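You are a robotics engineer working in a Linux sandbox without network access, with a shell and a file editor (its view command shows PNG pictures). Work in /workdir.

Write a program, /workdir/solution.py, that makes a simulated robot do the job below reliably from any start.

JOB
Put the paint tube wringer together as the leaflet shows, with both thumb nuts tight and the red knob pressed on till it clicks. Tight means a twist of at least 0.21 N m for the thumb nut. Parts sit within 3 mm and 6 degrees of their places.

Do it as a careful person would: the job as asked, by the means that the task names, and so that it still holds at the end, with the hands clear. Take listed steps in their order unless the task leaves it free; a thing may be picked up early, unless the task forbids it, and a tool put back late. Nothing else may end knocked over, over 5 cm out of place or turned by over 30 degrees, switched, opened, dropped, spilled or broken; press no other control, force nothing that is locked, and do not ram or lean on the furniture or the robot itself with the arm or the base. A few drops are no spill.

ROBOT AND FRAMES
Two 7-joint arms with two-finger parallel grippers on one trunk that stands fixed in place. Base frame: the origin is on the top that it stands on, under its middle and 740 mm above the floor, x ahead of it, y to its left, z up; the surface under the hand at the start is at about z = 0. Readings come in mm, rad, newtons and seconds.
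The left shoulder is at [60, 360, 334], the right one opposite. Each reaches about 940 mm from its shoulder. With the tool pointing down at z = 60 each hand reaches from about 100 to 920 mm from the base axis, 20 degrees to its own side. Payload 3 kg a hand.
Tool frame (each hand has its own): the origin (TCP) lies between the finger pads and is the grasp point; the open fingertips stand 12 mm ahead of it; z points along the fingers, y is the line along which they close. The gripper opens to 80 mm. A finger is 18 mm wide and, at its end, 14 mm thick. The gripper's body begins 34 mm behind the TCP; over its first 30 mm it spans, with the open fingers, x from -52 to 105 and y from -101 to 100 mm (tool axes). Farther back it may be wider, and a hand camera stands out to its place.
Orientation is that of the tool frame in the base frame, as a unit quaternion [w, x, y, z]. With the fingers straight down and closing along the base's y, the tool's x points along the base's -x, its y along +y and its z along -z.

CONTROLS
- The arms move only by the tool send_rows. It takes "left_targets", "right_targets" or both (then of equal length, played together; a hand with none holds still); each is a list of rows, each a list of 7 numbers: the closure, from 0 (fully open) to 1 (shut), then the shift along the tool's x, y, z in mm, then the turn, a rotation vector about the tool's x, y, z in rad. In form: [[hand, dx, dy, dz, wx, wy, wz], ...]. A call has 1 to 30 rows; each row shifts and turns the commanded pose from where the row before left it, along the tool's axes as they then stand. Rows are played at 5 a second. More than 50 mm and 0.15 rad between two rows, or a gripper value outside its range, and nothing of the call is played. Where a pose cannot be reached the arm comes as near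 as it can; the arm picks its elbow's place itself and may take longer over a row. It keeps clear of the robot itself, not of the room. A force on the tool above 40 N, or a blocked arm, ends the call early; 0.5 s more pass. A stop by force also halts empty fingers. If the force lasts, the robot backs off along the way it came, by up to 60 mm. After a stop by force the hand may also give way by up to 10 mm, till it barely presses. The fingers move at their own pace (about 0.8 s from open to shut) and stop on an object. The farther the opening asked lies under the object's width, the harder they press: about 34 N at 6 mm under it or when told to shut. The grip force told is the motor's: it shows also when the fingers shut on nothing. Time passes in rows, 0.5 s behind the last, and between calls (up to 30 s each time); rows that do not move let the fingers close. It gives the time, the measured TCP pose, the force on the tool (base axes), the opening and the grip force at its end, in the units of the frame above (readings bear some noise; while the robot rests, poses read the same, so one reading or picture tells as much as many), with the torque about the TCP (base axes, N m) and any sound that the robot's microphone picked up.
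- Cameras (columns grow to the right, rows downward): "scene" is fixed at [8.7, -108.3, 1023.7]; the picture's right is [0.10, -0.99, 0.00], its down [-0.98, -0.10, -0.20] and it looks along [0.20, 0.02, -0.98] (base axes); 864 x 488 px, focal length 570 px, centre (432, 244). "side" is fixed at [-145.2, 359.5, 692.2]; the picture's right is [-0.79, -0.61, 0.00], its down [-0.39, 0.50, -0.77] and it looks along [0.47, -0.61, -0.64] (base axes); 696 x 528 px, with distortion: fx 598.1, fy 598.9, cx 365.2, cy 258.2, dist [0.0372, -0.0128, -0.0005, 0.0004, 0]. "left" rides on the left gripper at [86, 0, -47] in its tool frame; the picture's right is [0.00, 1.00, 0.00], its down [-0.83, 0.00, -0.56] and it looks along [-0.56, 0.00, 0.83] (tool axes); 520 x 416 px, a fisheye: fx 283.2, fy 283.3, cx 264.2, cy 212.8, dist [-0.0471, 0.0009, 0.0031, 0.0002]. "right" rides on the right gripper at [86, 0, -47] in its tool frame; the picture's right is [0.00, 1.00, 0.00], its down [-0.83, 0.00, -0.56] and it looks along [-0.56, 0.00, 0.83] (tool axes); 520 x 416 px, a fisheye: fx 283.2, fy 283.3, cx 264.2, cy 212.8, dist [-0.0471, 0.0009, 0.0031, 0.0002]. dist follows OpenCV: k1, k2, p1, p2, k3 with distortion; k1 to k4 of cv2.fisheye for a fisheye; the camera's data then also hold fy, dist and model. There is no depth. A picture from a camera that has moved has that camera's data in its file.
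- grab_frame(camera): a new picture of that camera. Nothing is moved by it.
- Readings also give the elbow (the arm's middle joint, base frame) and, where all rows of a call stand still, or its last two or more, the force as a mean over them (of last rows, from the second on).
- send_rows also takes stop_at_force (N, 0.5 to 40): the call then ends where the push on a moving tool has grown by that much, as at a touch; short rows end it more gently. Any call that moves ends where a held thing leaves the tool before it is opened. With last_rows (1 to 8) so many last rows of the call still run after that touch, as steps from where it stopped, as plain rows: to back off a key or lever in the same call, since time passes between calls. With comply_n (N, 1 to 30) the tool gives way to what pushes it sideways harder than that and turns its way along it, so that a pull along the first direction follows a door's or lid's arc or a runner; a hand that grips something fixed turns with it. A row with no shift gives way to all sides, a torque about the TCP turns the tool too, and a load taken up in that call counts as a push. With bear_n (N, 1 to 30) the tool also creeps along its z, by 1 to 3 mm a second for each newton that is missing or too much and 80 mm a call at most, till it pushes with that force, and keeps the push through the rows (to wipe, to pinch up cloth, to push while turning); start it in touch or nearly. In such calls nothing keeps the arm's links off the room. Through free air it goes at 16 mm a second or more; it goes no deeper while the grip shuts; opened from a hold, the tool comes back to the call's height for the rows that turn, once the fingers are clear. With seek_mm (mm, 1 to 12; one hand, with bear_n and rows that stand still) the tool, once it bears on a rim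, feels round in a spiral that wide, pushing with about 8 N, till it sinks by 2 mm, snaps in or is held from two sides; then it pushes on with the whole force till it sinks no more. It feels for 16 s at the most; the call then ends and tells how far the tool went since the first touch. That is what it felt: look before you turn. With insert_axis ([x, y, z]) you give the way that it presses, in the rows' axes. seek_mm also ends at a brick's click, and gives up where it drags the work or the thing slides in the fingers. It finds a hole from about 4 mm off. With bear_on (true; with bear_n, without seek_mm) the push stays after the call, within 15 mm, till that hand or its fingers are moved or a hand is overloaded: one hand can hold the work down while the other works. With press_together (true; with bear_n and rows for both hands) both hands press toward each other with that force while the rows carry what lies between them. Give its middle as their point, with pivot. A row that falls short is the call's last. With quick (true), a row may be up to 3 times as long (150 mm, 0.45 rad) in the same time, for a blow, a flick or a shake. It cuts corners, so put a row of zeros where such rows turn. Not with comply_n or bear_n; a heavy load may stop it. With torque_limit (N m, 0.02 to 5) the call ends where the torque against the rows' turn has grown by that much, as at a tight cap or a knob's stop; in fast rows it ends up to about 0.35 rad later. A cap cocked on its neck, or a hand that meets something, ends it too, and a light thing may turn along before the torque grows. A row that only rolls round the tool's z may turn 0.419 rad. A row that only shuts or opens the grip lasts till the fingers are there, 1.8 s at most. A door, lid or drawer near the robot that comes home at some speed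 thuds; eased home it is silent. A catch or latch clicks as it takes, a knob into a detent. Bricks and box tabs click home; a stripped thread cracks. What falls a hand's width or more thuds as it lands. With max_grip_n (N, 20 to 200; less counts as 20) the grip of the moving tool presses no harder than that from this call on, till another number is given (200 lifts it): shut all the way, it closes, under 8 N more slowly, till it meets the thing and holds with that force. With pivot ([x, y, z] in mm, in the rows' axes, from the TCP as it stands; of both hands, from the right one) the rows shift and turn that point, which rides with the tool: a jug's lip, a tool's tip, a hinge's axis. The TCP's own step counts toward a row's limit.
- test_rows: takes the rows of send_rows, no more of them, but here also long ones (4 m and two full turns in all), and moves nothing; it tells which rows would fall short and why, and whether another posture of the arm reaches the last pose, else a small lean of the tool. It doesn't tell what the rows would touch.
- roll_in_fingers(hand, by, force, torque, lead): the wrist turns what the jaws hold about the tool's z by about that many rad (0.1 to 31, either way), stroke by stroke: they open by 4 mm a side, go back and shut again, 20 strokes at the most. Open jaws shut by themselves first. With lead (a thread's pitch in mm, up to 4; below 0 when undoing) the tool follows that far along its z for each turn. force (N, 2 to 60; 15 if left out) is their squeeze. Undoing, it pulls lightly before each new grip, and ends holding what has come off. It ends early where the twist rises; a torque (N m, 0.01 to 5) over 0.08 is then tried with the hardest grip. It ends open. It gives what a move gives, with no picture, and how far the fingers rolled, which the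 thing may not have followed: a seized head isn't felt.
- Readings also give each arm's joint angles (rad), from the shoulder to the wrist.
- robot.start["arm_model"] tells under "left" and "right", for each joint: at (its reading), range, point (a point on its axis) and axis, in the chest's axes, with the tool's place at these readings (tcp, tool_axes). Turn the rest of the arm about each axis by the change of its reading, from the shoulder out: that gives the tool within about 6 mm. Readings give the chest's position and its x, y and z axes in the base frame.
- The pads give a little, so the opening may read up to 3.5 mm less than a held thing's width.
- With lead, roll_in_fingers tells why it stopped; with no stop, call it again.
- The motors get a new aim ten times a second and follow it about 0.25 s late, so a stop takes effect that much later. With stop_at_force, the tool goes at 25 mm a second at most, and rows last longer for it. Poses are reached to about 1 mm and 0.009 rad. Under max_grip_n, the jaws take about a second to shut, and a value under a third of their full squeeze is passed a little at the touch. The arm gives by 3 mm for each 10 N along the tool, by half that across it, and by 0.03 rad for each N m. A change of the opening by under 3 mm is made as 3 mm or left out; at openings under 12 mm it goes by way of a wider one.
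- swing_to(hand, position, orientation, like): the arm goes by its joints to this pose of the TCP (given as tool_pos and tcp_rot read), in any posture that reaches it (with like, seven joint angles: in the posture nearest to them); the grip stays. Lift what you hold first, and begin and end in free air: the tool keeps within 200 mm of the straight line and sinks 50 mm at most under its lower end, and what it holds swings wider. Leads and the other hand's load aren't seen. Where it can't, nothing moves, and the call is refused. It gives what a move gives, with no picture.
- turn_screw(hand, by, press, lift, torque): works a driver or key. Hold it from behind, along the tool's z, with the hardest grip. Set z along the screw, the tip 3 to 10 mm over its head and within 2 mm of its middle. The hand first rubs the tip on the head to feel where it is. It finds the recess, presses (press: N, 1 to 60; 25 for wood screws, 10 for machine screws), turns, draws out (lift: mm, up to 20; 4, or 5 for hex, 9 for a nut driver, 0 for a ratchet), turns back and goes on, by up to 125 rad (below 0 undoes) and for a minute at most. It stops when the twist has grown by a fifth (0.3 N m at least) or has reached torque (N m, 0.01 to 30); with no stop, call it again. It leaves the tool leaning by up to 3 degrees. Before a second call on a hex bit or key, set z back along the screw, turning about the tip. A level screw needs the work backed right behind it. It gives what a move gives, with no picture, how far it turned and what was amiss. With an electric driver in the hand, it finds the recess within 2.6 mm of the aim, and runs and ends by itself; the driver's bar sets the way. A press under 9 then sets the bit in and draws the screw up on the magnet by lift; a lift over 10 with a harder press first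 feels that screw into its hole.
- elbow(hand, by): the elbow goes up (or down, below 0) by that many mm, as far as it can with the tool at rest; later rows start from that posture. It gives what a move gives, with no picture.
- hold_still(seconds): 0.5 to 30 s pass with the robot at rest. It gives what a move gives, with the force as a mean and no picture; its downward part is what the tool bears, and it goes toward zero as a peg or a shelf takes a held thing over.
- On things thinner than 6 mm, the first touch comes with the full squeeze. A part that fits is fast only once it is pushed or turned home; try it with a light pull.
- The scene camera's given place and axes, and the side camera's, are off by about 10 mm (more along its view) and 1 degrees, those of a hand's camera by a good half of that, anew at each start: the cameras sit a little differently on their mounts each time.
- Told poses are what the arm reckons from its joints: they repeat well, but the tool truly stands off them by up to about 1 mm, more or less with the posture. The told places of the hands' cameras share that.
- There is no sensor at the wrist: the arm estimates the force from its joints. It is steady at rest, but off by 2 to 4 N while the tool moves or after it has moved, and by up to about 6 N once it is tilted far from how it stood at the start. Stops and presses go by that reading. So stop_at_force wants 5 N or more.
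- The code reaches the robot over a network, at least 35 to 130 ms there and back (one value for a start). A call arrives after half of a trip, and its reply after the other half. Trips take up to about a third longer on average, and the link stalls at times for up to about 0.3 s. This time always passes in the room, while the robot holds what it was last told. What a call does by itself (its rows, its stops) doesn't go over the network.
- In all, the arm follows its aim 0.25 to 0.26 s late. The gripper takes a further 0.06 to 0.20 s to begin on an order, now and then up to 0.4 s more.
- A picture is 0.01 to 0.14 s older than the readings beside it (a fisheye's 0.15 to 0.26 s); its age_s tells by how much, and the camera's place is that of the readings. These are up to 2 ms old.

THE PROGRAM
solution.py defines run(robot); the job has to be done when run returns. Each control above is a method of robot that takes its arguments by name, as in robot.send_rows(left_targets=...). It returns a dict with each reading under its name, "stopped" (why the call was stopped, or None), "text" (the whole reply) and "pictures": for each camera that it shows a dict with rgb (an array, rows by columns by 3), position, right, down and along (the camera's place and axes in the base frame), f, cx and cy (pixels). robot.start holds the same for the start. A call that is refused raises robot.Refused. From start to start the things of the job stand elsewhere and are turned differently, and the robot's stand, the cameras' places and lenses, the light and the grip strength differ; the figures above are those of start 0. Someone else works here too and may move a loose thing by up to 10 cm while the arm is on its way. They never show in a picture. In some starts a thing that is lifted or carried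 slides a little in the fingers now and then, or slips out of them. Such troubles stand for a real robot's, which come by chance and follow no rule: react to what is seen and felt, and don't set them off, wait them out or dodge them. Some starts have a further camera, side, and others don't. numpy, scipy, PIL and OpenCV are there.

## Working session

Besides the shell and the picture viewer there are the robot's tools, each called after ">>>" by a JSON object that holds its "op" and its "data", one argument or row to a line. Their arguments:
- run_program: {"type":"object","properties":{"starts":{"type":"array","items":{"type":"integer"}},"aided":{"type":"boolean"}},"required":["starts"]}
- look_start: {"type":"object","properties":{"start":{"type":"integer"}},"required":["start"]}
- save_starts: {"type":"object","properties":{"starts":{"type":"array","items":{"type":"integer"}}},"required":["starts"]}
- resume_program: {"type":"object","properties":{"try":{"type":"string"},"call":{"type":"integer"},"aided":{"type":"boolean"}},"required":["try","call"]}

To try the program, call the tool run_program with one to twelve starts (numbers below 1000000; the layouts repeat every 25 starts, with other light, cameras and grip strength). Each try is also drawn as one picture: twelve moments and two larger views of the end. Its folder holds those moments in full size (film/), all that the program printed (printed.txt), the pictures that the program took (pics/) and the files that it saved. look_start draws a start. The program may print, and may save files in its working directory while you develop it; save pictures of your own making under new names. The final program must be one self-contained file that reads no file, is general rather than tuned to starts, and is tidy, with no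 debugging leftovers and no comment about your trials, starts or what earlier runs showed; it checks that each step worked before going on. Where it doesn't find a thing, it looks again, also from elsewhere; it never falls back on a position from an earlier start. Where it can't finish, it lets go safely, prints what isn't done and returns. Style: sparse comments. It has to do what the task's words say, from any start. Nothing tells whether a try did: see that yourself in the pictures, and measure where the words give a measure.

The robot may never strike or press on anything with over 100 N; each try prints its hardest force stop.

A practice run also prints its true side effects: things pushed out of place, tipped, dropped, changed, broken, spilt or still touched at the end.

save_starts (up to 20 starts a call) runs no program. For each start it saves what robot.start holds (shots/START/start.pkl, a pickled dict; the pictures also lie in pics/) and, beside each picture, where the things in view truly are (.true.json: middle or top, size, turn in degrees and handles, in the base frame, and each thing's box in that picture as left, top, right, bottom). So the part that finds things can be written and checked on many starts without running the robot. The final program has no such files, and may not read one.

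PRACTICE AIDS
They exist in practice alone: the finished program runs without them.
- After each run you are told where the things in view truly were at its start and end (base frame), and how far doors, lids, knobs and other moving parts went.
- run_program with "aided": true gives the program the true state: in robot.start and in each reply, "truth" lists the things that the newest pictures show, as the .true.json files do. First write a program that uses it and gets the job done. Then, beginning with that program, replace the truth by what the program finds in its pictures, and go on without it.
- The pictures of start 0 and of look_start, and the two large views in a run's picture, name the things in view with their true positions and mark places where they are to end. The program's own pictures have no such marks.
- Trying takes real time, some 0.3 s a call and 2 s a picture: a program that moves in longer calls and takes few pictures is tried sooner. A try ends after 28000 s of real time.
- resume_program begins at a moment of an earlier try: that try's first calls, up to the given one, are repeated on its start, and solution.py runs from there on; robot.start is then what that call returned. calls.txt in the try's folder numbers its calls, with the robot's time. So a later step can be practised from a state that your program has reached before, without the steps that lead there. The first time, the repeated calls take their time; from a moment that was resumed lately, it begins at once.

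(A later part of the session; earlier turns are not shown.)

```bash
cd /workdir; cat src/g_*.py
```

```text
# ---------------------------------------------------------------- pictures

# Limits of greenness and of warmth.
COLOURS = {'table': (0.125, 9, -0.36, 0.12), 'blue': (-0.12, 9, -9, -0.42), 'red': (-9, -0.2, 0.5, 9),
           'brass': (0.12, 9, 0.25, 9), 'grey': (-0.15, 0.11, -0.32, 0.36), 'steel': (-0.16, 0.11, -0.32, 0.54),
           'black': (-0.18, 0.11, -0.32, 0.7)}


def chroma(rgb):
    """Greenness and warmth of each pixel, with the light's cast taken out by way of the green table."""
    red, green, blue = cv2.split(np.log(cv2.GaussianBlur(rgb.astype(np.float32), (0, 0), 0.8) + 20))
    greenness, warmth = green - (red + blue) / 2, red - blue + 0.13
    table = (greenness > 0.15) & (np.abs(warmth) < 0.35)
    return cv2.merge([greenness, warmth - np.float32(np.median(warmth[table]) if table.mean() > 0.02 else 0)])


class View:
    """A picture from a hand camera, with the pose that the arm had."""

    def __init__(self, picture, arm, other):
        self.arm, self.tool, self.opening = arm, arm.tool, arm.width
        axes = np.array([picture[key] for key in ('right', 'down', 'along')]).T
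        self.told = pose(carry(arm.tool, CAMERA_AT), Rotation.from_matrix(axes).as_matrix())
        self.focal = np.array([picture['f'], picture['fy']])
        self.centre = np.array([picture['cx'], picture['cy']])
        self.distortion = np.r_[picture['dist'][::-1], 1]
        self.rgb = picture['rgb']
        self.tones = cv2.GaussianBlur(16 * np.sqrt(self.rgb.astype(np.float32) + 6), (0, 0), 0.6)
        self.chroma = chroma(self.rgb)
        dx, dy = (cv2.Sobel(self.tones, -1, *order) / 8 for order in ((1, 0), (0, 1)))
        tensor = np.stack([(dx * dx).sum(-1), 2 * (dx * dy).sum(-1), (dy * dy).sum(-1)], -1)
        self.lines = cv2.GaussianBlur(tensor / (tensor[..., :1] + tensor[..., 2:] + 36), (0, 0), 0.8)
        self.robot = ((HAND_BODY + finger_boxes(arm.width)).at(arm.tool) + HAND_BODY.at(other.tool)
                     + arm.links() + other.links()).without_near(self.told[:3, 3], 20)

    @property
    def camera(self):
        return self.told @ self.arm.lens

    def pixels(self, local):
        radius = np.maximum(np.hypot(local[..., 0], local[..., 1]), 1e-9)
        angle = np.arctan2(radius, local[..., 2])
        scale = np.minimum(angle, 1.5) * np.polyval(self.distortion, np.minimum(angle, 1.5) ** 2) / radius
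        return local[..., :2] * scale[..., None] * self.focal + self.centre

    def project(self, points):
        return self.pixels(carry(inverse(self.camera), points))

    def inside(self, pixels, border=4):
        size = np.array(self.rgb.shape[1::-1]) - 1
        return (((pixels > border) & (pixels < size - border)).all(-1)
                & (np.linalg.norm(pixels - size / 2, axis=-1) < 0.53 * size[0]))

    def sees(self, points, blockers):
        seen = self.inside(self.project(points))
        seen[seen] = ~(self.robot + blockers).hide(points[seen], self.camera[:3, 3])
        return seen

    def shows(self, shape, place, blockers):
        return self.sees(carry(place, shape.points[::5]), blockers).mean() > 0.4

    def colour(self, name, pixels):
        """How surely each pixel has the named colour."""
        values, limits = self.sample(self.chroma, pixels), np.reshape(COLOURS[name], (2, 2))
        return np.clip(0.5 + np.minimum(values - limits[:, 0], limits[:, 1] - values).min(-1) / 0.07, 0, 1)

    def sample(self, image, pixels):
        pixels = pixels.astype(np.float32)
        return cv2.remap(image, pixels[..., 0], pixels[..., 1], cv2.INTER_LINEAR, borderMode=cv2.BORDER_REPLICATE)

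    def find_edges(self, pixels, normals, reach):
        """Offset along each normal to the most likely edge, and that edge's strength."""
        steps = np.arange(-reach - 1, reach + 1.01, 0.5)
        lines = pixels[:, None] + normals[:, None] * steps[:, None]
        sideways = (normals[:, ::-1] * [1, -1])[:, None]
        profile = sum(self.sample(self.tones, lines + k * sideways) for k in (-1.3, 0, 1.3)) / 3
        slope = np.linalg.norm(profile[:, 2:] - profile[:, :-2], axis=2)
        before, here, after, steps = slope[:, :-2], slope[:, 1:-1], slope[:, 2:], steps[2:-2]
        peak = (here >= after) & (here > before)
        k = np.argmax(peak * np.minimum(here, 20) * np.exp(-0.5 * (steps / (0.6 * reach)) ** 2), 1)
        a, b, c, found = (array[np.arange(len(k)), k] for array in (before, here, after, peak))
        return steps[k] + 0.5 * np.clip(0.5 * (a - c) / np.minimum(a - 2 * b + c, -1e-6), -1, 1), b * found

    def outline(self, shape, place, blockers):
        """The shape's visible edge points: index, place and slopes of the projection, normals in the picture."""
        local = inverse(self.camera) @ place
        index = shape.facing(inverse(local)[:3, 3], place[2, :3])
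        index = index[self.sees(carry(place, shape.points[index]), blockers)]
        points = carry(local, shape.points[index])
        slopes = np.stack([self.pixels(points + 0.05 * axis) - self.pixels(points) for axis in np.eye(3)], -1) / 0.05
        along = rotate(slopes, shape.tangents[index] @ local[:3, :3].T)
        return index, points, slopes, along[:, ::-1] * [1, -1] / np.maximum(np.linalg.norm(along, axis=1), 1e-9)[:, None]

    def match(self, shape, place, pivot, blockers, reach):
        """For the shape's visible edge points: how they move with the pivot and the lens, offsets, weights."""
        index, points, slopes, normals = self.outline(shape, place, blockers)
        if not len(index):
            return np.zeros((0, 12)), np.zeros(0), np.zeros(0)
        # From close by, a pixel is finer than the shape is known.
        grain = max(1, 150 / np.linalg.norm(points.mean(0)))
        offsets, strength = self.find_edges(self.pixels(points), normals, round(2 * grain * reach) / 2)
        push = np.einsum('ni,nij->nj', normals, slopes) / grain
        own = push @ (inverse(self.camera) @ pivot)[:3, :3]
        levers = carry(inverse(pivot) @ self.camera, points)
        jacobian = np.c_[own, np.cross(levers, own), -push, -np.cross(points, push)]
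        return jacobian, offsets / grain, np.clip((strength - 2) / 6, 0, 1)

    def evidence(self, shape, colour, place, shifts, blockers):
        """For the shape moved by each shift: sums and counts of edges along it, its colour in it and round it."""
        index, points, slopes, normals = (column[::1 + len(column) // 150] for column in self.outline(shape, place, blockers))
        cores = carry(place, shape.cores(place[2, :3]))
        cores = cores[self.sees(cores, blockers)]
        if len(index) < 6 or len(cores) < 3:
            return np.zeros((2, 3, len(shifts)))
        pixels = self.project(carry(self.camera, points) + shifts[:, None])
        edges = (self.sample(self.lines, pixels) * np.c_[normals[:, 0] ** 2, normals.prod(1), normals[:, 1] ** 2]).sum(-1)
        layers = edges, np.ones_like(edges), np.zeros_like(edges)
        if colour:
            back, aside = inverse(place) @ self.camera, rotate(np.linalg.pinv(slopes), 3 * normals)
            rim = [(pixels + 3 * side * normals)[:, ~shape.hides(carry(back, 3 * (points + side * aside)), back[:3, 3])]
                   for side in SIDES]
            layers = (edges, self.colour(colour, self.project(cores + shifts[:, None])),
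                      self.colour(colour, np.concatenate(rim + [pixels[:, :1]], 1)))
        return np.array([[layer.sum(1) for layer in layers], [np.full(len(shifts), layer.shape[1]) for layer in layers]])


def twist(t):
    return np.r_[t[:3, 3], rotvec(t[:3, :3])]


def fit(shape, place, views, blockers, spread, reach, pivot=None, expected=None, lens_spread=()):
    """Fits a shape's edges to the pictures. The spread, in mm and degrees along the pivot's axes, tells how far
    it may lie from where it is expected. With lens_spread the camera's mount is fitted too. Each view gets slack
    for the arm's own error, and along its line of sight for the error in the shape's size.
    Returns the place and the share of its edge points that lie on an edge."""
    arm, expected = views[0].arm, place if expected is None else expected
    pivot = shift(*carry(place, shape.middle)) if pivot is None else pivot
    free, slack = 6 + len(lens_spread), np.zeros((len(views), 3))
    sights = [(carry(place, shape.middle) - view.camera[:3, 3]) @ pivot[:3, :3] * 0.25 / shape.radius for view in views]
    stiffness = inverse(block_diag(
        np.diag(np.r_[spread, lens_spread] * np.tile([1, 1, 1] + [np.pi / 180] * 3, 2)[:free]) ** 2,
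        *(np.outer(sight, sight) + np.eye(3) * (0.4 if len(views) > 1 else 0.01) ** 2 for sight in sights)))
    for reach in [r for r in (20, 14, 10, 8, 6, 4, 4, 3, 3) if r <= reach] + [2, 2, 1.5]:
        turned = max((place @ phase for phase in shape.phases), default=place,
                     key=lambda turned: likeness(shape, None, turned, views, blockers)[0][0])
        matches = [view.match(shape, shift(*pivot[:3, :3] @ own) @ turned, pivot, blockers, reach) for view, own in zip(views, slack)]
        jacobian, offsets, strength = (np.concatenate(column) for column in zip(*matches))
        if len(offsets) < 8:
            return expected, 0.0
        trust = np.concatenate([np.full(len(m[1]), min(1, 60 / max(len(m[1]), 1))) for m in matches]) / 0.4 ** 2
        drift = np.r_[np.r_[twist(inverse(pivot) @ place @ inverse(expected) @ pivot), twist(arm.lens)][:free], slack.ravel()]
        jacobian, step = np.c_[jacobian[:, :free], block_diag(*(m[0][:, :3] for m in matches))], np.zeros(len(drift))
        for _ in range(6):
            misfit = offsets - jacobian @ step
            weight = trust * strength / (1 + (misfit / max(0.4, reach / 5)) ** 2)
            step = np.linalg.solve((jacobian.T * weight) @ jacobian + stiffness, jacobian.T @ (weight * offsets) - stiffness @ drift)
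        place = pivot @ nudge(step[:6]) @ inverse(pivot) @ place
        slack += step[free:].reshape(-1, 3)
        if shape.axis is not None:
            place = place @ nudge(np.r_[0, 0, 0, shape.axis * (twist(inverse(place) @ expected)[3:] @ shape.axis)])
        if lens_spread:
            arm.lens = arm.lens @ nudge(step[6:12])
    return place, float(np.mean(strength * (np.abs(misfit) < 0.8)))


# ---------------------------------------------------------------- finding things

CELL = 2.0
RESTING = (30, 30, 0.3, 0.1, 0.1, 300)


class Chart:
    """The pictures laid out on a level plane over a part of the table."""

    def __init__(self, views, blockers, span, height):
        self.views, self.corner = views, np.array(span[::2], float)
        x, y = np.meshgrid(np.arange(span[0], span[1], CELL), np.arange(span[2], span[3], CELL))
        points = np.stack([x, y, np.full_like(x, height)], -1)
        self.pixels, self.weights = [], []
        if not views:
            raise Failed('no camera can get a view of the table')
        for view in views:
            coarse = points[::4, ::4]
            seen = view.sees(coarse.reshape(-1, 3), blockers).reshape(coarse.shape[:2])
            seen = cv2.erode(seen.astype(np.uint8), np.ones((3, 3))).repeat(4, 0).repeat(4, 1)[:len(x), :x.shape[1]]
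            rays = view.camera[:3, 3] - points
            self.pixels.append(view.project(points))
            self.weights.append(seen * (rays[..., 2] / (rays ** 2).sum(-1)) ** 3)
        self.weights = np.array(self.weights) / np.maximum(np.sum(self.weights, 0), 1e-30)

    def layers(self, colour):
        return np.array([view.colour(colour, pixels) for view, pixels in zip(self.views, self.pixels)])

    def blend(self, colour):
        return (self.layers(colour) * self.weights).sum(0).astype(np.float32)

    def bare(self):
        return ((self.layers('table') > 0.5) & (self.weights > 0)).any(0)

    def search(self, image, outlines, yaws, least, count):
        """Best matches of an outline that is filled in the image and clear around: (score, pose)."""
        size = int(max(np.linalg.norm(outline, axis=1).max() for outline in outlines) / CELL) + 5
        scores = []
        for yaw in yaws:
            fill = np.zeros((2 * size + 1,) * 2, np.float32)
            for outline in outlines:
                corners = outline @ turn(EZ, np.radians(yaw))[:2, :2].T / CELL + size
                cv2.fillConvexPoly(fill, cv2.convexHull(np.round(16 * corners).astype(np.int32)), 1, shift=4)
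            around = cv2.dilate(fill, np.ones((7, 7))) - fill
            scores.append(cv2.filter2D(image, -1, fill / fill.sum() - around / around.sum(), borderType=cv2.BORDER_REPLICATE))
        best, which, found = np.max(scores, 0), np.argmax(scores, 0), []
        while len(found) < count and best.max() > least:
            row, column = np.unravel_index(best.argmax(), best.shape)
            found.append(shift(*(self.corner + CELL * np.array([column, row]))) @ spin(EZ, yaws[which[row, column]]))
            cv2.circle(best, (int(column), int(row)), max(11, int(0.6 * size)), 0, -1)
        return found


def likeness(shape, colour, place, views, blockers, shifts=np.zeros((1, 3))):
    """For each shift: the share of edges and how much the shape's colour stands out from what is round it."""
    sums, counts = np.sum([view.evidence(shape, colour, place, shifts, blockers) for view in views], 0)
    edges, within, around = sums / np.maximum(counts, 1)
    return edges, np.maximum(within - 0.6 * around, 0)


def judge(shape, colour, place, views, blockers, spread, reach=4, pivot=None, expected=None):
    """Fits a shape and tells how well edges and colour bear it out, from 0 to 1."""
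    place, edges = fit(shape, place, views, blockers, spread, reach, pivot, expected)
    return place, np.sqrt(edges * likeness(shape, colour, place, views, blockers)[1][0])


def locate(shape, colour, guess, views, blockers, span, angle, spread=RESTING, pivot=None):
    """The best place and its score, among shifts over a span of the pivot's x and y and turns about its z."""
    pivot = shift(*carry(guess, shape.middle)) if pivot is None else pivot
    step = min(np.linalg.norm(view.camera[:3, 3] - pivot[:3, 3]) for view in views) / 120
    xs, ys = (step * np.arange(np.floor(low / step), np.ceil(high / step) + 1) for low, high in (span[:2], span[2:]))
    shifts = np.array([(x, y, 0) for x in xs for y in ys]) @ pivot[:3, :3].T
    turns = int(angle / min(12, 1.5 * np.degrees(step / shape.radius)))
    if shape.axis is not None and abs(pivot[:3, 2] @ guess[:3, :3] @ shape.axis) > 0.9:
        turns = 0
    tries = []
    for yaw in np.linspace(-angle, angle, 2 * turns + 1) if turns else [0]:
        place = pivot @ spin(EZ, yaw) @ inverse(pivot) @ guess
        scores = np.prod(likeness(shape, colour, place, views, blockers, shifts), 0)
        tries.append((scores.max(), shift(*shifts[scores.argmax()]) @ place))
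    places = [place for _, place in sorted(tries, key=lambda result: -result[0])]
    end_for_end = [place for place in places if apart(place, places[0])[1] > 150]
    return max((judge(shape, colour, place, views, blockers, spread, 4, pivot, guess if angle < 45 else place)
                for place in places[:3] + end_for_end[:1]), key=lambda result: result[1])


def square(half):
    return -half, half, -half, half


def nearest(views, point, blockers, count=3):
    return sorted((view for view in views if view.sees(point[None], blockers)[0]),
                  key=lambda view: np.linalg.norm(view.camera[:3, 3] - point))[:count]


def identify(kind, guess, views, blockers, half):
    """Locates a part at any heading. The rollers are told apart, and end from end, by the long axle."""
    shape = SHORT_ROLLER.shape if kind is LONG_ROLLER else kind.shape
    near = nearest(views, carry(guess, shape.middle), blockers)
    if not near:
        return guess, 0.0
    place, score = locate(shape, kind.colour, guess, near, blockers, square(half), 90 if shape is SHORT_ROLLER.shape else 180)
    if shape is SHORT_ROLLER.shape:
        ends = [place @ twist for _, twist in HALF_TURNS]
        axles = [np.sqrt(np.prod(likeness(LONG_AXLE, kind.colour, end, nearest(views, carry(end, LONG_AXLE.middle), blockers) or near,
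                                          blockers))) for end in ends]
        long = np.clip(5 * max(axles) - 1, 0, 1)
        place, score = ends[np.argmax(axles)], min(score, long if kind is LONG_ROLLER else 1 - long)
    return place, score * any(view.shows(shape, place, blockers) for view in near)


def detect(kind, rest, views, blockers, span):
    """Places on the table where a part may lie in this rest, as (place, score)."""
    shape, found = kind.shape, []
    rest = shift(*-carry(rest, shape.middle)[:2]) @ rest
    chart = Chart(views, blockers, span, carry(rest, shape.cores(rest[2, :3]))[:, 2].mean())
    outlines = [carry(rest, solid.corners)[:, :2] for solid in shape.solids]
    for guess in chart.search(chart.blend(kind.colour), outlines, range(0, 360, 15), 0.25, 5):
        found.append(identify(kind, guess @ rest, views, blockers, 16))
        if found[-1][1] > 0.78:
            break
    return found
```

```bash
cd /workdir; cat src/h_*.py src/i_*.py
```

```text
# ---------------------------------------------------------------- planning

DRAG = 70.0


class Move:
    """A straight-lined tool path from its far end (path[0]) inward, with what it is meant for.
    Once found feasible it has postures in which to begin it."""

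    def __init__(self, cost, path, near=None, **purpose):
        self.cost, self.path, self.near, self.postures = cost, path, near, None
        self.__dict__.update(purpose)


def cheapest(moves):
    return sorted(moves, key=lambda move: move.cost)


class Room:
    def __init__(self, arms):
        self.arms = arms
        self.parts, self.clutter = [], Boxes()
        self.surveyed = False
        self.frame = self.leaflet = self.cradle = self.chock = None
        self.span = (-80.0, 740.0, min(-760.0, arms[0].tool[1, 3] - 140), 200.0)

    def other(self, arm):
        return next(other for other in self.arms if other is not arm)

    def field(self):
        return np.add(self.span, (30, -30, 15, 0))

    def loose(self):
        return [part for part in self.parts if not part.mounted]

    def ledges(self):
        """Raised places on which a fallen part can come to lie: (height, middle)."""
        base = carry(self.frame, FRAME_SHAPE.middle)[:2]
        return ([(8.4, base)] + [(TOP + 8, base) for part in self.parts if part.kind is BRIDGE and part.mounted]
                + [(6, cradle[:2, 3]) for cradle in [self.cradle] if cradle is not None])

    def fixtures(self):
        boxes = MAST_BOXES + FOOT_BOXES.at(pose(self.arms[0].chain.foot)) + FOOT_BOXES.at(pose(self.arms[1].chain.foot))
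        return boxes if self.leaflet is None else boxes + LEAFLET_BOXES.at(self.leaflet)

    def things(self, without=None, frame=True, holders=True):
        """Boxes round all that stands on the table."""
        boxes = self.fixtures()
        for place, fixture, wanted in ((self.frame, FRAME_BOXES, frame), (self.cradle, CRADLE_BOXES, holders),
                                       (self.chock, CHOCK_BOXES, holders)):
            if wanted and place is not None:
                boxes += fixture.at(place)
        for part in self.parts:
            if part is not without and all(part is not arm.held for arm in self.arms):
                boxes += part.kind.boxes.at(part.place, 0 if part.mounted else 0.5)
        return boxes

    def obstacles(self, without=None):
        """The things, the table, and all that has not been looked at."""
        _, far, right, left = self.span
        boxes = self.things(without) + Boxes(
            (-900, 1500, -2000, 1500, -100, -3), (-900, -200, -2000, 1500, 0, 1500), (far, 1500, -2000, 1500, 0, 1500), (-900, 1500, -2000, right, 0, 1500),
            (150, far, left, 1500, 0, 50), (380, far, left, 1500, 0, 270))
        if self.leaflet is None:
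            boxes += Boxes((500, far, right, left, 0, 270), (380, 500, right, left, 0, 200))
        if not self.surveyed:
            boxes += Boxes((0, 500, right, left, 0, 115 if self.frame is None else 55))
        return boxes

    def space(self, arm, opening=None, without=None):
        hand = HAND_BODY + finger_boxes(arm.width if opening is None else opening)
        if arm.held and opening is None:
            hand += arm.held.kind.boxes.at(arm.in_hand)
        return Space(arm, self.other(arm), self.obstacles(without), hand)

    def free_spots(self, part):
        """Open places on the table, on the way from the part to the frame: (cost, place)."""
        back, far, right, left = self.span
        points = np.array(list(product(np.arange(max(back + 100, 100), far - 100, 25), np.arange(right + 120, left - 60, 25), [0])))
        things = self.things(part) + self.clutter
        room = ball_gaps(points[None], part.kind.shape.radius, things.poses, things.halves)[0].min(1)
        high = ball_gaps(points[None] + (0, 0, 110), 50, things.poses, things.halves)[0].min(1)
        reach = np.min([np.linalg.norm(points - arm.chain.foot, axis=1) for arm in self.arms], 0)
        costs = (sum(np.linalg.norm(points - place[:3, 3], axis=1) for place in (part.place, self.frame)) / 250
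                 + np.maximum(50 - room, 0) / 10 + np.maximum(70 - high, 0) / 20 + np.maximum(290 - reach, 0) / 30)
        costs[room < 15] = np.inf
        spots = []
        while len(spots) < 6 and np.isfinite(costs.min()):
            spots.append((costs.min(), pose(points[costs.argmin()])))
            costs[np.linalg.norm(points - points[costs.argmin()], axis=1) < 100] = np.inf
        return spots


def feasible(space, moves, count=1, least=1.0):
    """The cheapest few of the moves that the hand has room for and the arm can follow."""
    moves = [move for move, gap in zip(moves, space.hand_gap(np.array([move.path[-1] for move in moves])))
             if gap > least] if moves else []
    if not moves:
        return []
    poses = [sampled(move.path, 18) for move in moves]
    poses = [np.r_[line, [stand_off(line[-1], line[-2:][0]) @ line[-1]]] for line in poses]
    for move, gaps in zip(moves, np.split(space.hand_gap(np.concatenate(poses)), np.cumsum([len(p) for p in poses])[:-1])):
        move.cost += squeeze(gaps.min()) if gaps.min() > least else np.inf
    found, refused = [], []
    for move in cheapest(moves):
        if not np.isfinite(move.cost) or len(found) >= count and move.cost > found[count - 1].cost - 1.5:
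            break
        if any(np.abs(move.path[-1] - tool)[:3, :3].max() < 0.08 and apart(move.path[-1], tool)[0] < 10 for tool in refused):
            continue
        q, costs = space.ways(move.path)
        if move.near is not None:
            costs = costs + 0.4 * np.linalg.norm(q - move.near, axis=1)
        if len(q):
            move.cost, move.postures = move.cost + costs.min(), q[np.argsort(costs)]
            found = cheapest(found + [move])
        else:
            refused.append(move.path[-1])
    return found


def seat_moves(room, arm, part, seat, hold, width, least=1.0):
    kind = part.kind
    moves = [Move(cost + extra, [room.frame @ seat @ out @ twist @ hold for out in entry], arm.q if arm.held else None)
             for cost, twist in kind.seat_turns for extra, entry in kind.entries]
    return feasible(room.space(arm, width + 6, part), moves, 3 if arm.held else 1, least)


def seat_grips(room, arm, part, seat):
    """The grips of one width with which this arm can mount the part: (cost, hold, width, posture at the seat)."""
    found = []
    for cost, hold, width in part.kind.grips:
        if not found or width == found[0][2]:
            found += [(cost + move.cost, hold, width, move.postures[0])
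                      for move in seat_moves(room, arm, part, seat, hold, width, 1.8)[:1]]
    return found


def pick_move(cost, place, hold, near, lift, **purpose):
    return Move(cost, [pose(lift) @ place @ hold, place @ hold], near, place=place, hold=hold, lift=lift, **purpose)


def direct_picks(room, arm, part, place, grips):
    """Ways to take the part from a place with a grip that also serves to mount it."""
    found = []
    for play, penalty in ((6, 0), (3, 2)):
        if grips and not found:
            opening = grips[0][2] + 2 * play
            moves = [pick_move(cost + extra + penalty, place @ twist, hold, near, part.lift, arm=arm, part=part, width=width, opening=opening, rest=None)
                     for cost, hold, width, near in grips for extra, twist in part.kind.pick_turns]
            clear = table_gap(np.array([move.path[-1] for move in moves]), opening) > 1
            found = feasible(room.space(arm, opening, part), [move for move, good in zip(moves, clear) if good], 2)
    return found


def set_downs(kind, rest, holds, tilts):
    """Tool poses that leave the part on the table, that many degrees about the grip short of its rest."""
    tools = rest @ holds @ spin(EY, tilts)
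    lowest = ((tools @ inverse(holds))[:, 2] @ np.c_[kind.shape.corners, np.ones(len(kind.shape.corners))].T).min(1)
    return pose(np.outer(0.5 - lowest, EZ)) @ tools


def put_moves(room, arm, part, rest, hold, width, near):
    tilts = np.array([0, 4, -4, 8, -8, 12, -12, 16, -16])
    downs = set_downs(part.kind, rest, np.array([hold] * len(tilts)), tilts)
    k = np.argmax(table_gap(downs, width + 10) > 1)
    moves = [Move(cost, [shift(z=height) @ spot @ spin(EZ, yaw) @ downs[k] for height in (45, 0)], near,
                  place=spot @ spin(EZ, yaw) @ rest) for cost, spot in room.free_spots(part) for yaw in range(0, 360, 30)]
    return feasible(room.space(arm, width + 10, part), moves, 12)


def pinch_picks(room, arm, part, rest, pinch, opening, random, count=5000):
    """Draws random holds on a pair of faces, and betters the most promising ones step by step."""
    kind, space = part.kind, room.space(arm, opening, part)
    turning = kind.stage(part.place) > kind.stage(rest)
    drawn = random.integers(len(kind.pick_turns), size=count)
    extras, twists = (np.array(column)[drawn] for column in zip(*kind.pick_turns))
    tilts = random.choice([0, 0, 4, -4, 8, -8, 12, -12], count) * turning
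    slants = random.choice([0, 0, 0.5, 1], count) * (part.middle[2] < 20)
    places, extras = part.place @ twists, extras + np.abs(tilts) / 4 + 2 * slants

    def rate(holds, k):
        holds, costs, skews = pinch.rate(holds, kind.shape.middle)
        tools, skews = places[k] @ holds, np.degrees(rotate(places[k, :3, :3], skews))
        lifts = LIFT * (EZ - slants[k, None] * (EZ + tools[:, :3, 2]))
        costs += (extras[k] + 8 * (1 + tools[:, 2, 2])
                  + (1 + 2 * turning) * (np.abs(skews[:, 2]) / 8 + (skews[:, :2] ** 2).sum(1) / 30))
        gaps = np.minimum(table_gap(tools, opening), table_gap(set_downs(kind, rest, holds, tilts[k]), opening))
        hopeful = (gaps > -8) & (costs < 45)
        gaps[hopeful] = np.min([gaps[hopeful], 4 * box_gaps(holds[hopeful], space.hand, kind.boxes) - 3] + [
            space.hand_gap(pose(part_way * lifts[hopeful]) @ tools[hopeful]) for part_way in (0, 0.3, 0.8)], 0)
        return holds, lifts, np.where(gaps > 1, costs, np.inf), costs + squeeze(gaps) + 5 * (gaps < 1.5) + 100 * ~hopeful

    holds, _, _, marks = rate(pinch.holds(random, count), np.arange(count))
    k = np.argsort(marks + random.uniform(0, 30, count))[:120]
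    holds = holds[k]
    for size in 0.8 ** np.arange(10):
        steps = random.normal(size=(4, len(k), 6)) * size * [3, 0, 3, 0.06, 0.15, 0.2] * (random.random((4, len(k), 6)) < 0.6)
        steps[0] = 0
        tried = rate(np.concatenate([holds @ nudge(step) for step in steps]), np.tile(k, 4))
        best = tried[3].reshape(4, -1).argmin(0) * len(k) + np.arange(len(k))
        holds, lifts, costs, _ = (column[best] for column in tried)
    return feasible(space, [pick_move(cost, place, hold, None, lift, arm=arm, part=part, width=pinch.width, opening=opening, rest=rest)
                            for cost, place, hold, lift in zip(costs, places[k], holds, lifts) if cost < 45], 2)


def shift_picks(room, arm, part, rest, random):
    """Ways to take the part so that it can be put down elsewhere, in the given rest."""
    found = []
    for (play, penalty), pinch in product(((6, 0), (2.5, 3), (10, 3)), part.kind.pinches):
        if all(move.cost > 7 + penalty + pinch.cost for move in found):
            for move in pinch_picks(room, arm, part, rest, pinch, pinch.width + 2 * play, random):
                move.cost += penalty
                found.append(move)
    return cheapest(found)


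def drag_moves(room, arm, part):
    """Ways to draw a part out into the open with the shut fingertips on its top."""
    kind, things, moves = part.kind, room.obstacles(part).without_near(part.middle * [1, 1, 0] - 10 * EZ, 1), []
    top = np.r_[part.middle[:2], carry(part.place, kind.shape.corners)[:, 2].max()]
    for way in turn(EZ, np.radians(np.arange(0, 360, 20))) @ EX:
        gaps = box_gaps(pose(np.outer(np.linspace(0, DRAG, 6), way)) @ part.place, kind.boxes, things)
        if gaps.min() > min(gaps[0], 0) - 1:
            for yaw, lean in product(range(0, 360, 30), (0, 15, -15, 30, -30)):
                tool = grip(top - 4 * way, yaw, lean, 12)
                moves.append(Move((FAR - gaps[1:].mean()) / 2 + abs(lean) / 15, [shift(z=35) @ tool, tool, pose(DRAG * way) @ tool],
                                  arm.q, arm=arm, part=part))
    return feasible(room.space(arm, 0, part), moves, 3)


# ---------------------------------------------------------------- getting about and looking round

LENS_SPREAD = [4, 4, 6, 0.6, 0.6, 0.6]
SWEEP = [(-50, 300, -90), (0, 300, -90), (50, 300, -90), (50, 300, 90), (0, 300, 90), (-50, 300, 90)]
SEARCH_ORDER = (LONG_ROLLER, SHORT_ROLLER, KNOB, BRIDGE, GUIDE, BLOCK, NUT)
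FAINT, LIKELY, SURE, CERTAIN = 0.3, 0.45, 0.55, 0.66


class Scout:
    def __init__(self, robot):
        self.robot = robot
        self.right, self.left = Arm(robot, 'right'), Arm(robot, 'left')
        self.room = Room([self.right, self.left])
        self.random = np.random.default_rng(0)
        self.tumbled = set()
        self.focus = self.right.tool[:3, 3]

    def pause(self):
        reply = self.robot.hold_still(seconds=0.5)
        for arm in self.room.arms:
            arm.read(reply)

    def look(self, arm):
        self.pause()
        return View(self.robot.grab_frame(camera=arm.side)['pictures'][arm.side], arm, self.room.other(arm))

    def travel(self, arm, moves):
        """Takes the arm to the start of one of the moves, in a posture from which it can go through with it."""
        space = self.room.space(arm)
        for move in moves[:4]:
            tried = []
            for q in move.postures:
                if len(tried) == 3 or any(np.abs(q - other).max() < 0.5 for other in tried):
                    continue
                tried.append(q)
                route = space.route(arm.q, q, arm.held is not None, self.random)
                if (route is not None and all(arm.swing(waypoint) for waypoint in route[:-1]) and arm.swing(q, move.path[0])
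                        and (len(move.path) == 1 or arm.can_follow(move.path[1:]))):
                    return move
                print('  [no way]', route is None, end=' ')  # dbg
        raise Failed(f'the {arm.side} arm found no way')

    def go_to_any(self, arm, choices):
        self.travel(arm, feasible(self.room.space(arm), [Move(cost, [tool], arm.q) for cost, tool in choices], 3, 8))

    def view_of(self, arm, point, yaw, distance, blockers):
        """Goes to see a point from above, with the hand turned by about this yaw."""
        blockers = blockers + arm.links().without_near(arm.tool[:3, 3], 250)
        choices = []
        for turned, lean, further in product(range(-180, 180, 30), (0, 15, -20, -40), (0, 50)):
            tool = grip(point, yaw + turned, lean, distance + further)
            if not blockers.hide(point[None], carry(tool, CAMERA_AT))[0]:
                choices.append((max(lean / 8, -lean / 20) + further / 25 + abs(turned) / 15, tool))
        self.go_to_any(arm, choices)
        return self.look(arm)

    def views_of(self, arm, point, yaws, distance=130, blockers=None):
        views, blockers = [], blockers or self.room.things().without_near(point, 8)
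        for yaw in yaws:
            with contextlib.suppress(Failed):
                views.append(self.view_of(arm, point, yaw, distance, blockers))
        return views

    def park(self, arm):
        side = 1 if arm is self.left else -1
        if apart(arm.tool, arm.parked)[0] > 5:
            self.go_to_any(arm, [(abs(bearing - 40) / 20 + abs(yaw) / 90, pose(arm.chain.foot) @ spin(EZ, side * bearing)
                                  @ grip((330, 0, 420), yaw, 0, 0)) for bearing in (40, 20, 0) for yaw in (0, 45, -45)])
            arm.parked = arm.tool

    def sweep(self, stations):
        views = []
        for bearing, radius, yaw in stations:
            with contextlib.suppress(Failed):
                self.go_to_any(self.right, [
                    (cost, pose(self.right.chain.foot) @ spin(EZ, bearing + offset) @ grip((radius, 0, height), yaw, -12, 0))
                    for cost, offset, height in ((0, 0, 305), (2, 0, 340), (4, -0.2 * bearing, 340))])
                views.append(self.look(self.right))
        return views

    def random_sweep(self):
        return self.sweep([(bearing + self.random.uniform(-12, 12), self.random.uniform(280, 400),
                            self.random.choice([-140, -90, -45, 0, 45, 90, 140])) for bearing in range(-75, 76, 30)])

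    def survey(self):
        self.left.move(shift(z=max(0, 390 - self.left.tool[2, 3])) @ self.left.tool)
        self.park(self.left)
        views = self.sweep(SWEEP)
        for tries_left in (2, 1, 0):
            try:
                self.find_table(views)
                self.find_leaflet(views)
                views += self.find_frame(views)
                break
            except Failed:
                if not tries_left:
                    raise
                views += self.random_sweep()
        self.find_table(views)
        self.find_leaflet(views)
        self.search(views)

    def find_table(self, views):
        chart = Chart(views, Boxes(), (-200, 900, -1200, self.room.span[3]), 0)
        bare = cv2.morphologyEx((chart.blend('table') > 0.7).astype(np.uint8), cv2.MORPH_OPEN, np.ones((15, 15)))
        xs, ys = (chart.corner[axis] + CELL * np.flatnonzero(bare.sum(axis) * CELL > 100) for axis in (0, 1))
        if not len(xs) or not len(ys):
            raise Failed('the table was not found')
        self.room.span = (xs[0], xs[-1] - 10, ys[0] + 10, self.room.span[3])

    def find_leaflet(self, views):
        """The leaflet stands on the table like a tent; its foot shows as a long straight end of the bare top."""
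        room = self.room
        chart = Chart(views, Boxes(), (200, room.span[1] - 90, room.span[2], room.span[3] + 200), 0)
        covered = chart.blend('grey') * ~chart.bare()
        strip = np.array([(0, -210), (40, -210), (40, 210), (0, 210)])
        found = [guess for guess in chart.search(covered, [strip], range(-30, 31, 2), 0.15, 3) if guess[1, 3] < room.span[3] - 100]
        if found:
            place, score = judge(LEAFLET_SHAPE, 'grey', found[0], views, Boxes(), (15, 30, 1, 0.3, 2, 5), 20)
            print('leaflet', round(score, 2), place[:2, 3].round(), round(heading(place)))  # dbg
            room.leaflet = place if score > 0.25 else None

    def find_frame(self, views):
        room = self.room
        chart = Chart(views, room.things(), room.field(), 8)
        plate = FRAME_SHAPE.solids[0].corners[:, :2] - FRAME_SHAPE.middle[:2]
        for guess in chart.search(chart.blend('blue'), [plate], range(-90, 90, 5), 0.3, 2):
            room.frame = guess @ shift(*-FRAME_SHAPE.middle[:2])
            with contextlib.suppress(Failed):
                return self.calibrate(self.right)
        room.frame = None
        raise Failed('the frame was not found')

    def calibrate(self, arm):
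        """Fits the way the arm's camera sits on its mount, and with the first camera the frame's place."""
        room, middle = self.room, shift(*FRAME_SHAPE.middle[:2])
        views = self.views_of(arm, carry(room.frame, FRAME_SHAPE.middle), (90, 0, -90, 180), blockers=room.fixtures())
        if len(views) < 2:
            raise Failed(f'the {arm.side} camera cannot get over the frame')
        blockers, results = room.things(frame=False), []
        for attempt in range(24):
            scatter = self.random.normal(size=8) * [3, 3, 5, 0, 0, 0, 4, 4] * (attempt > 0)
            turned = (0, 0, 180, 0, 90, -90)[attempt % 6] * (arm is self.right)
            arm.lens = nudge(scatter[:6])
            place = guess = room.frame @ middle @ shift(*scatter[6:]) @ spin(EZ, turned) @ inverse(middle)
            for reach in (20, 10, 6):
                place, share = fit(FRAME_SHAPE, place, views, blockers, (15, 15, 0.7, 0.3, 0.3, 20), reach,
                                   expected=guess, lens_spread=LENS_SPREAD)
            results.append((share, place, arm.lens))
            if share > 0.62:
                break
        share, place, arm.lens = max(results, key=lambda result: result[0])
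        print(f'{arm.side} camera fitted, share {share:.2f}', attempt, twist(arm.lens).round(3), place[:3, 3].round(1), round(heading(place), 2))  # dbg
        if share < 0.45:
            raise Failed(f'the {arm.side} camera does not make out the frame')
        arm.calibrated = True
        if arm is self.right:
            room.frame = place
        return views

    def missing(self):
        needed, known = [kind for kind, _ in STEPS], [part.kind for part in self.room.parts]
        return [kind for kind in SEARCH_ORDER for _ in range(needed.count(kind) - known.count(kind))]

    def refresh(self, views):
        """Brings the places of the loose parts up to date, and forgets those that are seen to be gone."""
        room = self.room
        for part in room.loose():
            kind, blockers = part.kind, room.things(part)
            near = [view for view in nearest(views, part.middle, blockers)
                    if np.linalg.norm(view.camera[:3, 3] - part.middle) < 330 and view.shows(kind.shape, part.place, blockers)]
            if near:
                place, score = locate(kind.shape, kind.colour, part.place, near, blockers, square(6), 8)
                if score > (LIKELY if max(apart(place, part.place)) < 4 else CERTAIN):
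                    self.note(part, place)
                else:
                    print('  gone:', kind.name, round(score, 2))  # dbg
                    room.parts.remove(part)

    def search(self, views):
        """Finds the parts that are missing, looking on from elsewhere if need be."""
        self.room.surveyed, dismissed = False, []
        for lap in range(3):
            if (lap or not views) and self.missing():
                views = views[-12:] + self.random_sweep()
            for kind in self.missing():
                self.find_part(kind, views, lap > 0 or kind in self.tumbled, lap > 0, dismissed)
        self.room.surveyed = True

    def find_part(self, kind, views, any_rest, raised, dismissed):
        room = self.room
        rests = [kind.stocked] + [rest for _, rest in kind.rests if any_rest and rest is not kind.stocked]
        holders = kind not in (LONG_ROLLER, SHORT_ROLLER, KNOB)
        things, taken = room.things(), room.things(frame=False, holders=holders and not any_rest)
        floors = [(0, room.field())] + [(height, np.repeat(middle, 2) + square(100))
                                        for height, middle in room.ledges() if raised]
        found = sorted((result for (height, span), rest in product(floors, rests)
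                        for result in detect(kind, shift(z=height) @ rest, views, things, span)), key=lambda result: -result[1])
        print(kind.name, [(round(float(score), 2), *place[:2, 3].round().tolist()) for place, score in found[:3]])  # dbg
        looks_left = 3
        for place, score in found:
            part = Part(kind, place)
            if score < FAINT or not looks_left:
                return
            if part.overlaps(taken) or any(key == (kind, any_rest) and np.linalg.norm(part.middle - point) < 20
                                           for key, point in dismissed):
                continue
            dismissed.append(((kind, any_rest), part.middle))
            if score < CERTAIN or any_rest:
                part.place, score = self.examine(kind, part.middle, rests)
                looks_left -= 1
            if score > SURE and not part.overlaps(room.things(holders=holders)):
                room.parts.append(part)
                return self.note(part, part.place)

    def examine(self, kind, point, rests):
        """Looks closely from three sides to tell in which rest, and where exactly, a part lies."""
        room = self.room
        views, blockers = self.views_of(self.right, point, (50, -70, 170), 85), room.things(holders=False)
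        heights = [0] + [height for height, middle in room.ledges() if np.abs(point[:2] - middle).max() < 80]
        results = [identify(kind, shift(*(point - carry(rest, kind.shape.middle))[:2], height) @ rest, views, blockers, 13)
                   for height, rest in product(heights, rests)]
        print('  examined', [round(float(score), 2) for _, score in results])  # dbg
        return max(results, key=lambda result: result[1])

    def note(self, part, place):
        room, height = self.room, place[2, 3]
        part.place = place
        level = shift(*place[:3, 3]) @ spin(EZ, heading(place))
        if part.kind is LONG_ROLLER and 22 < height < 27:
            room.cradle = level @ shift(-28)
        elif part.kind is SHORT_ROLLER and 22 < height < 27 and room.cradle is not None:
            room.cradle = level @ spin(EZ, 180 * (level[:3, 0] @ room.cradle[:3, 0] < 0)) @ shift(28)
        elif part.kind is KNOB and 26 < height < 32:
            room.chock = level
```

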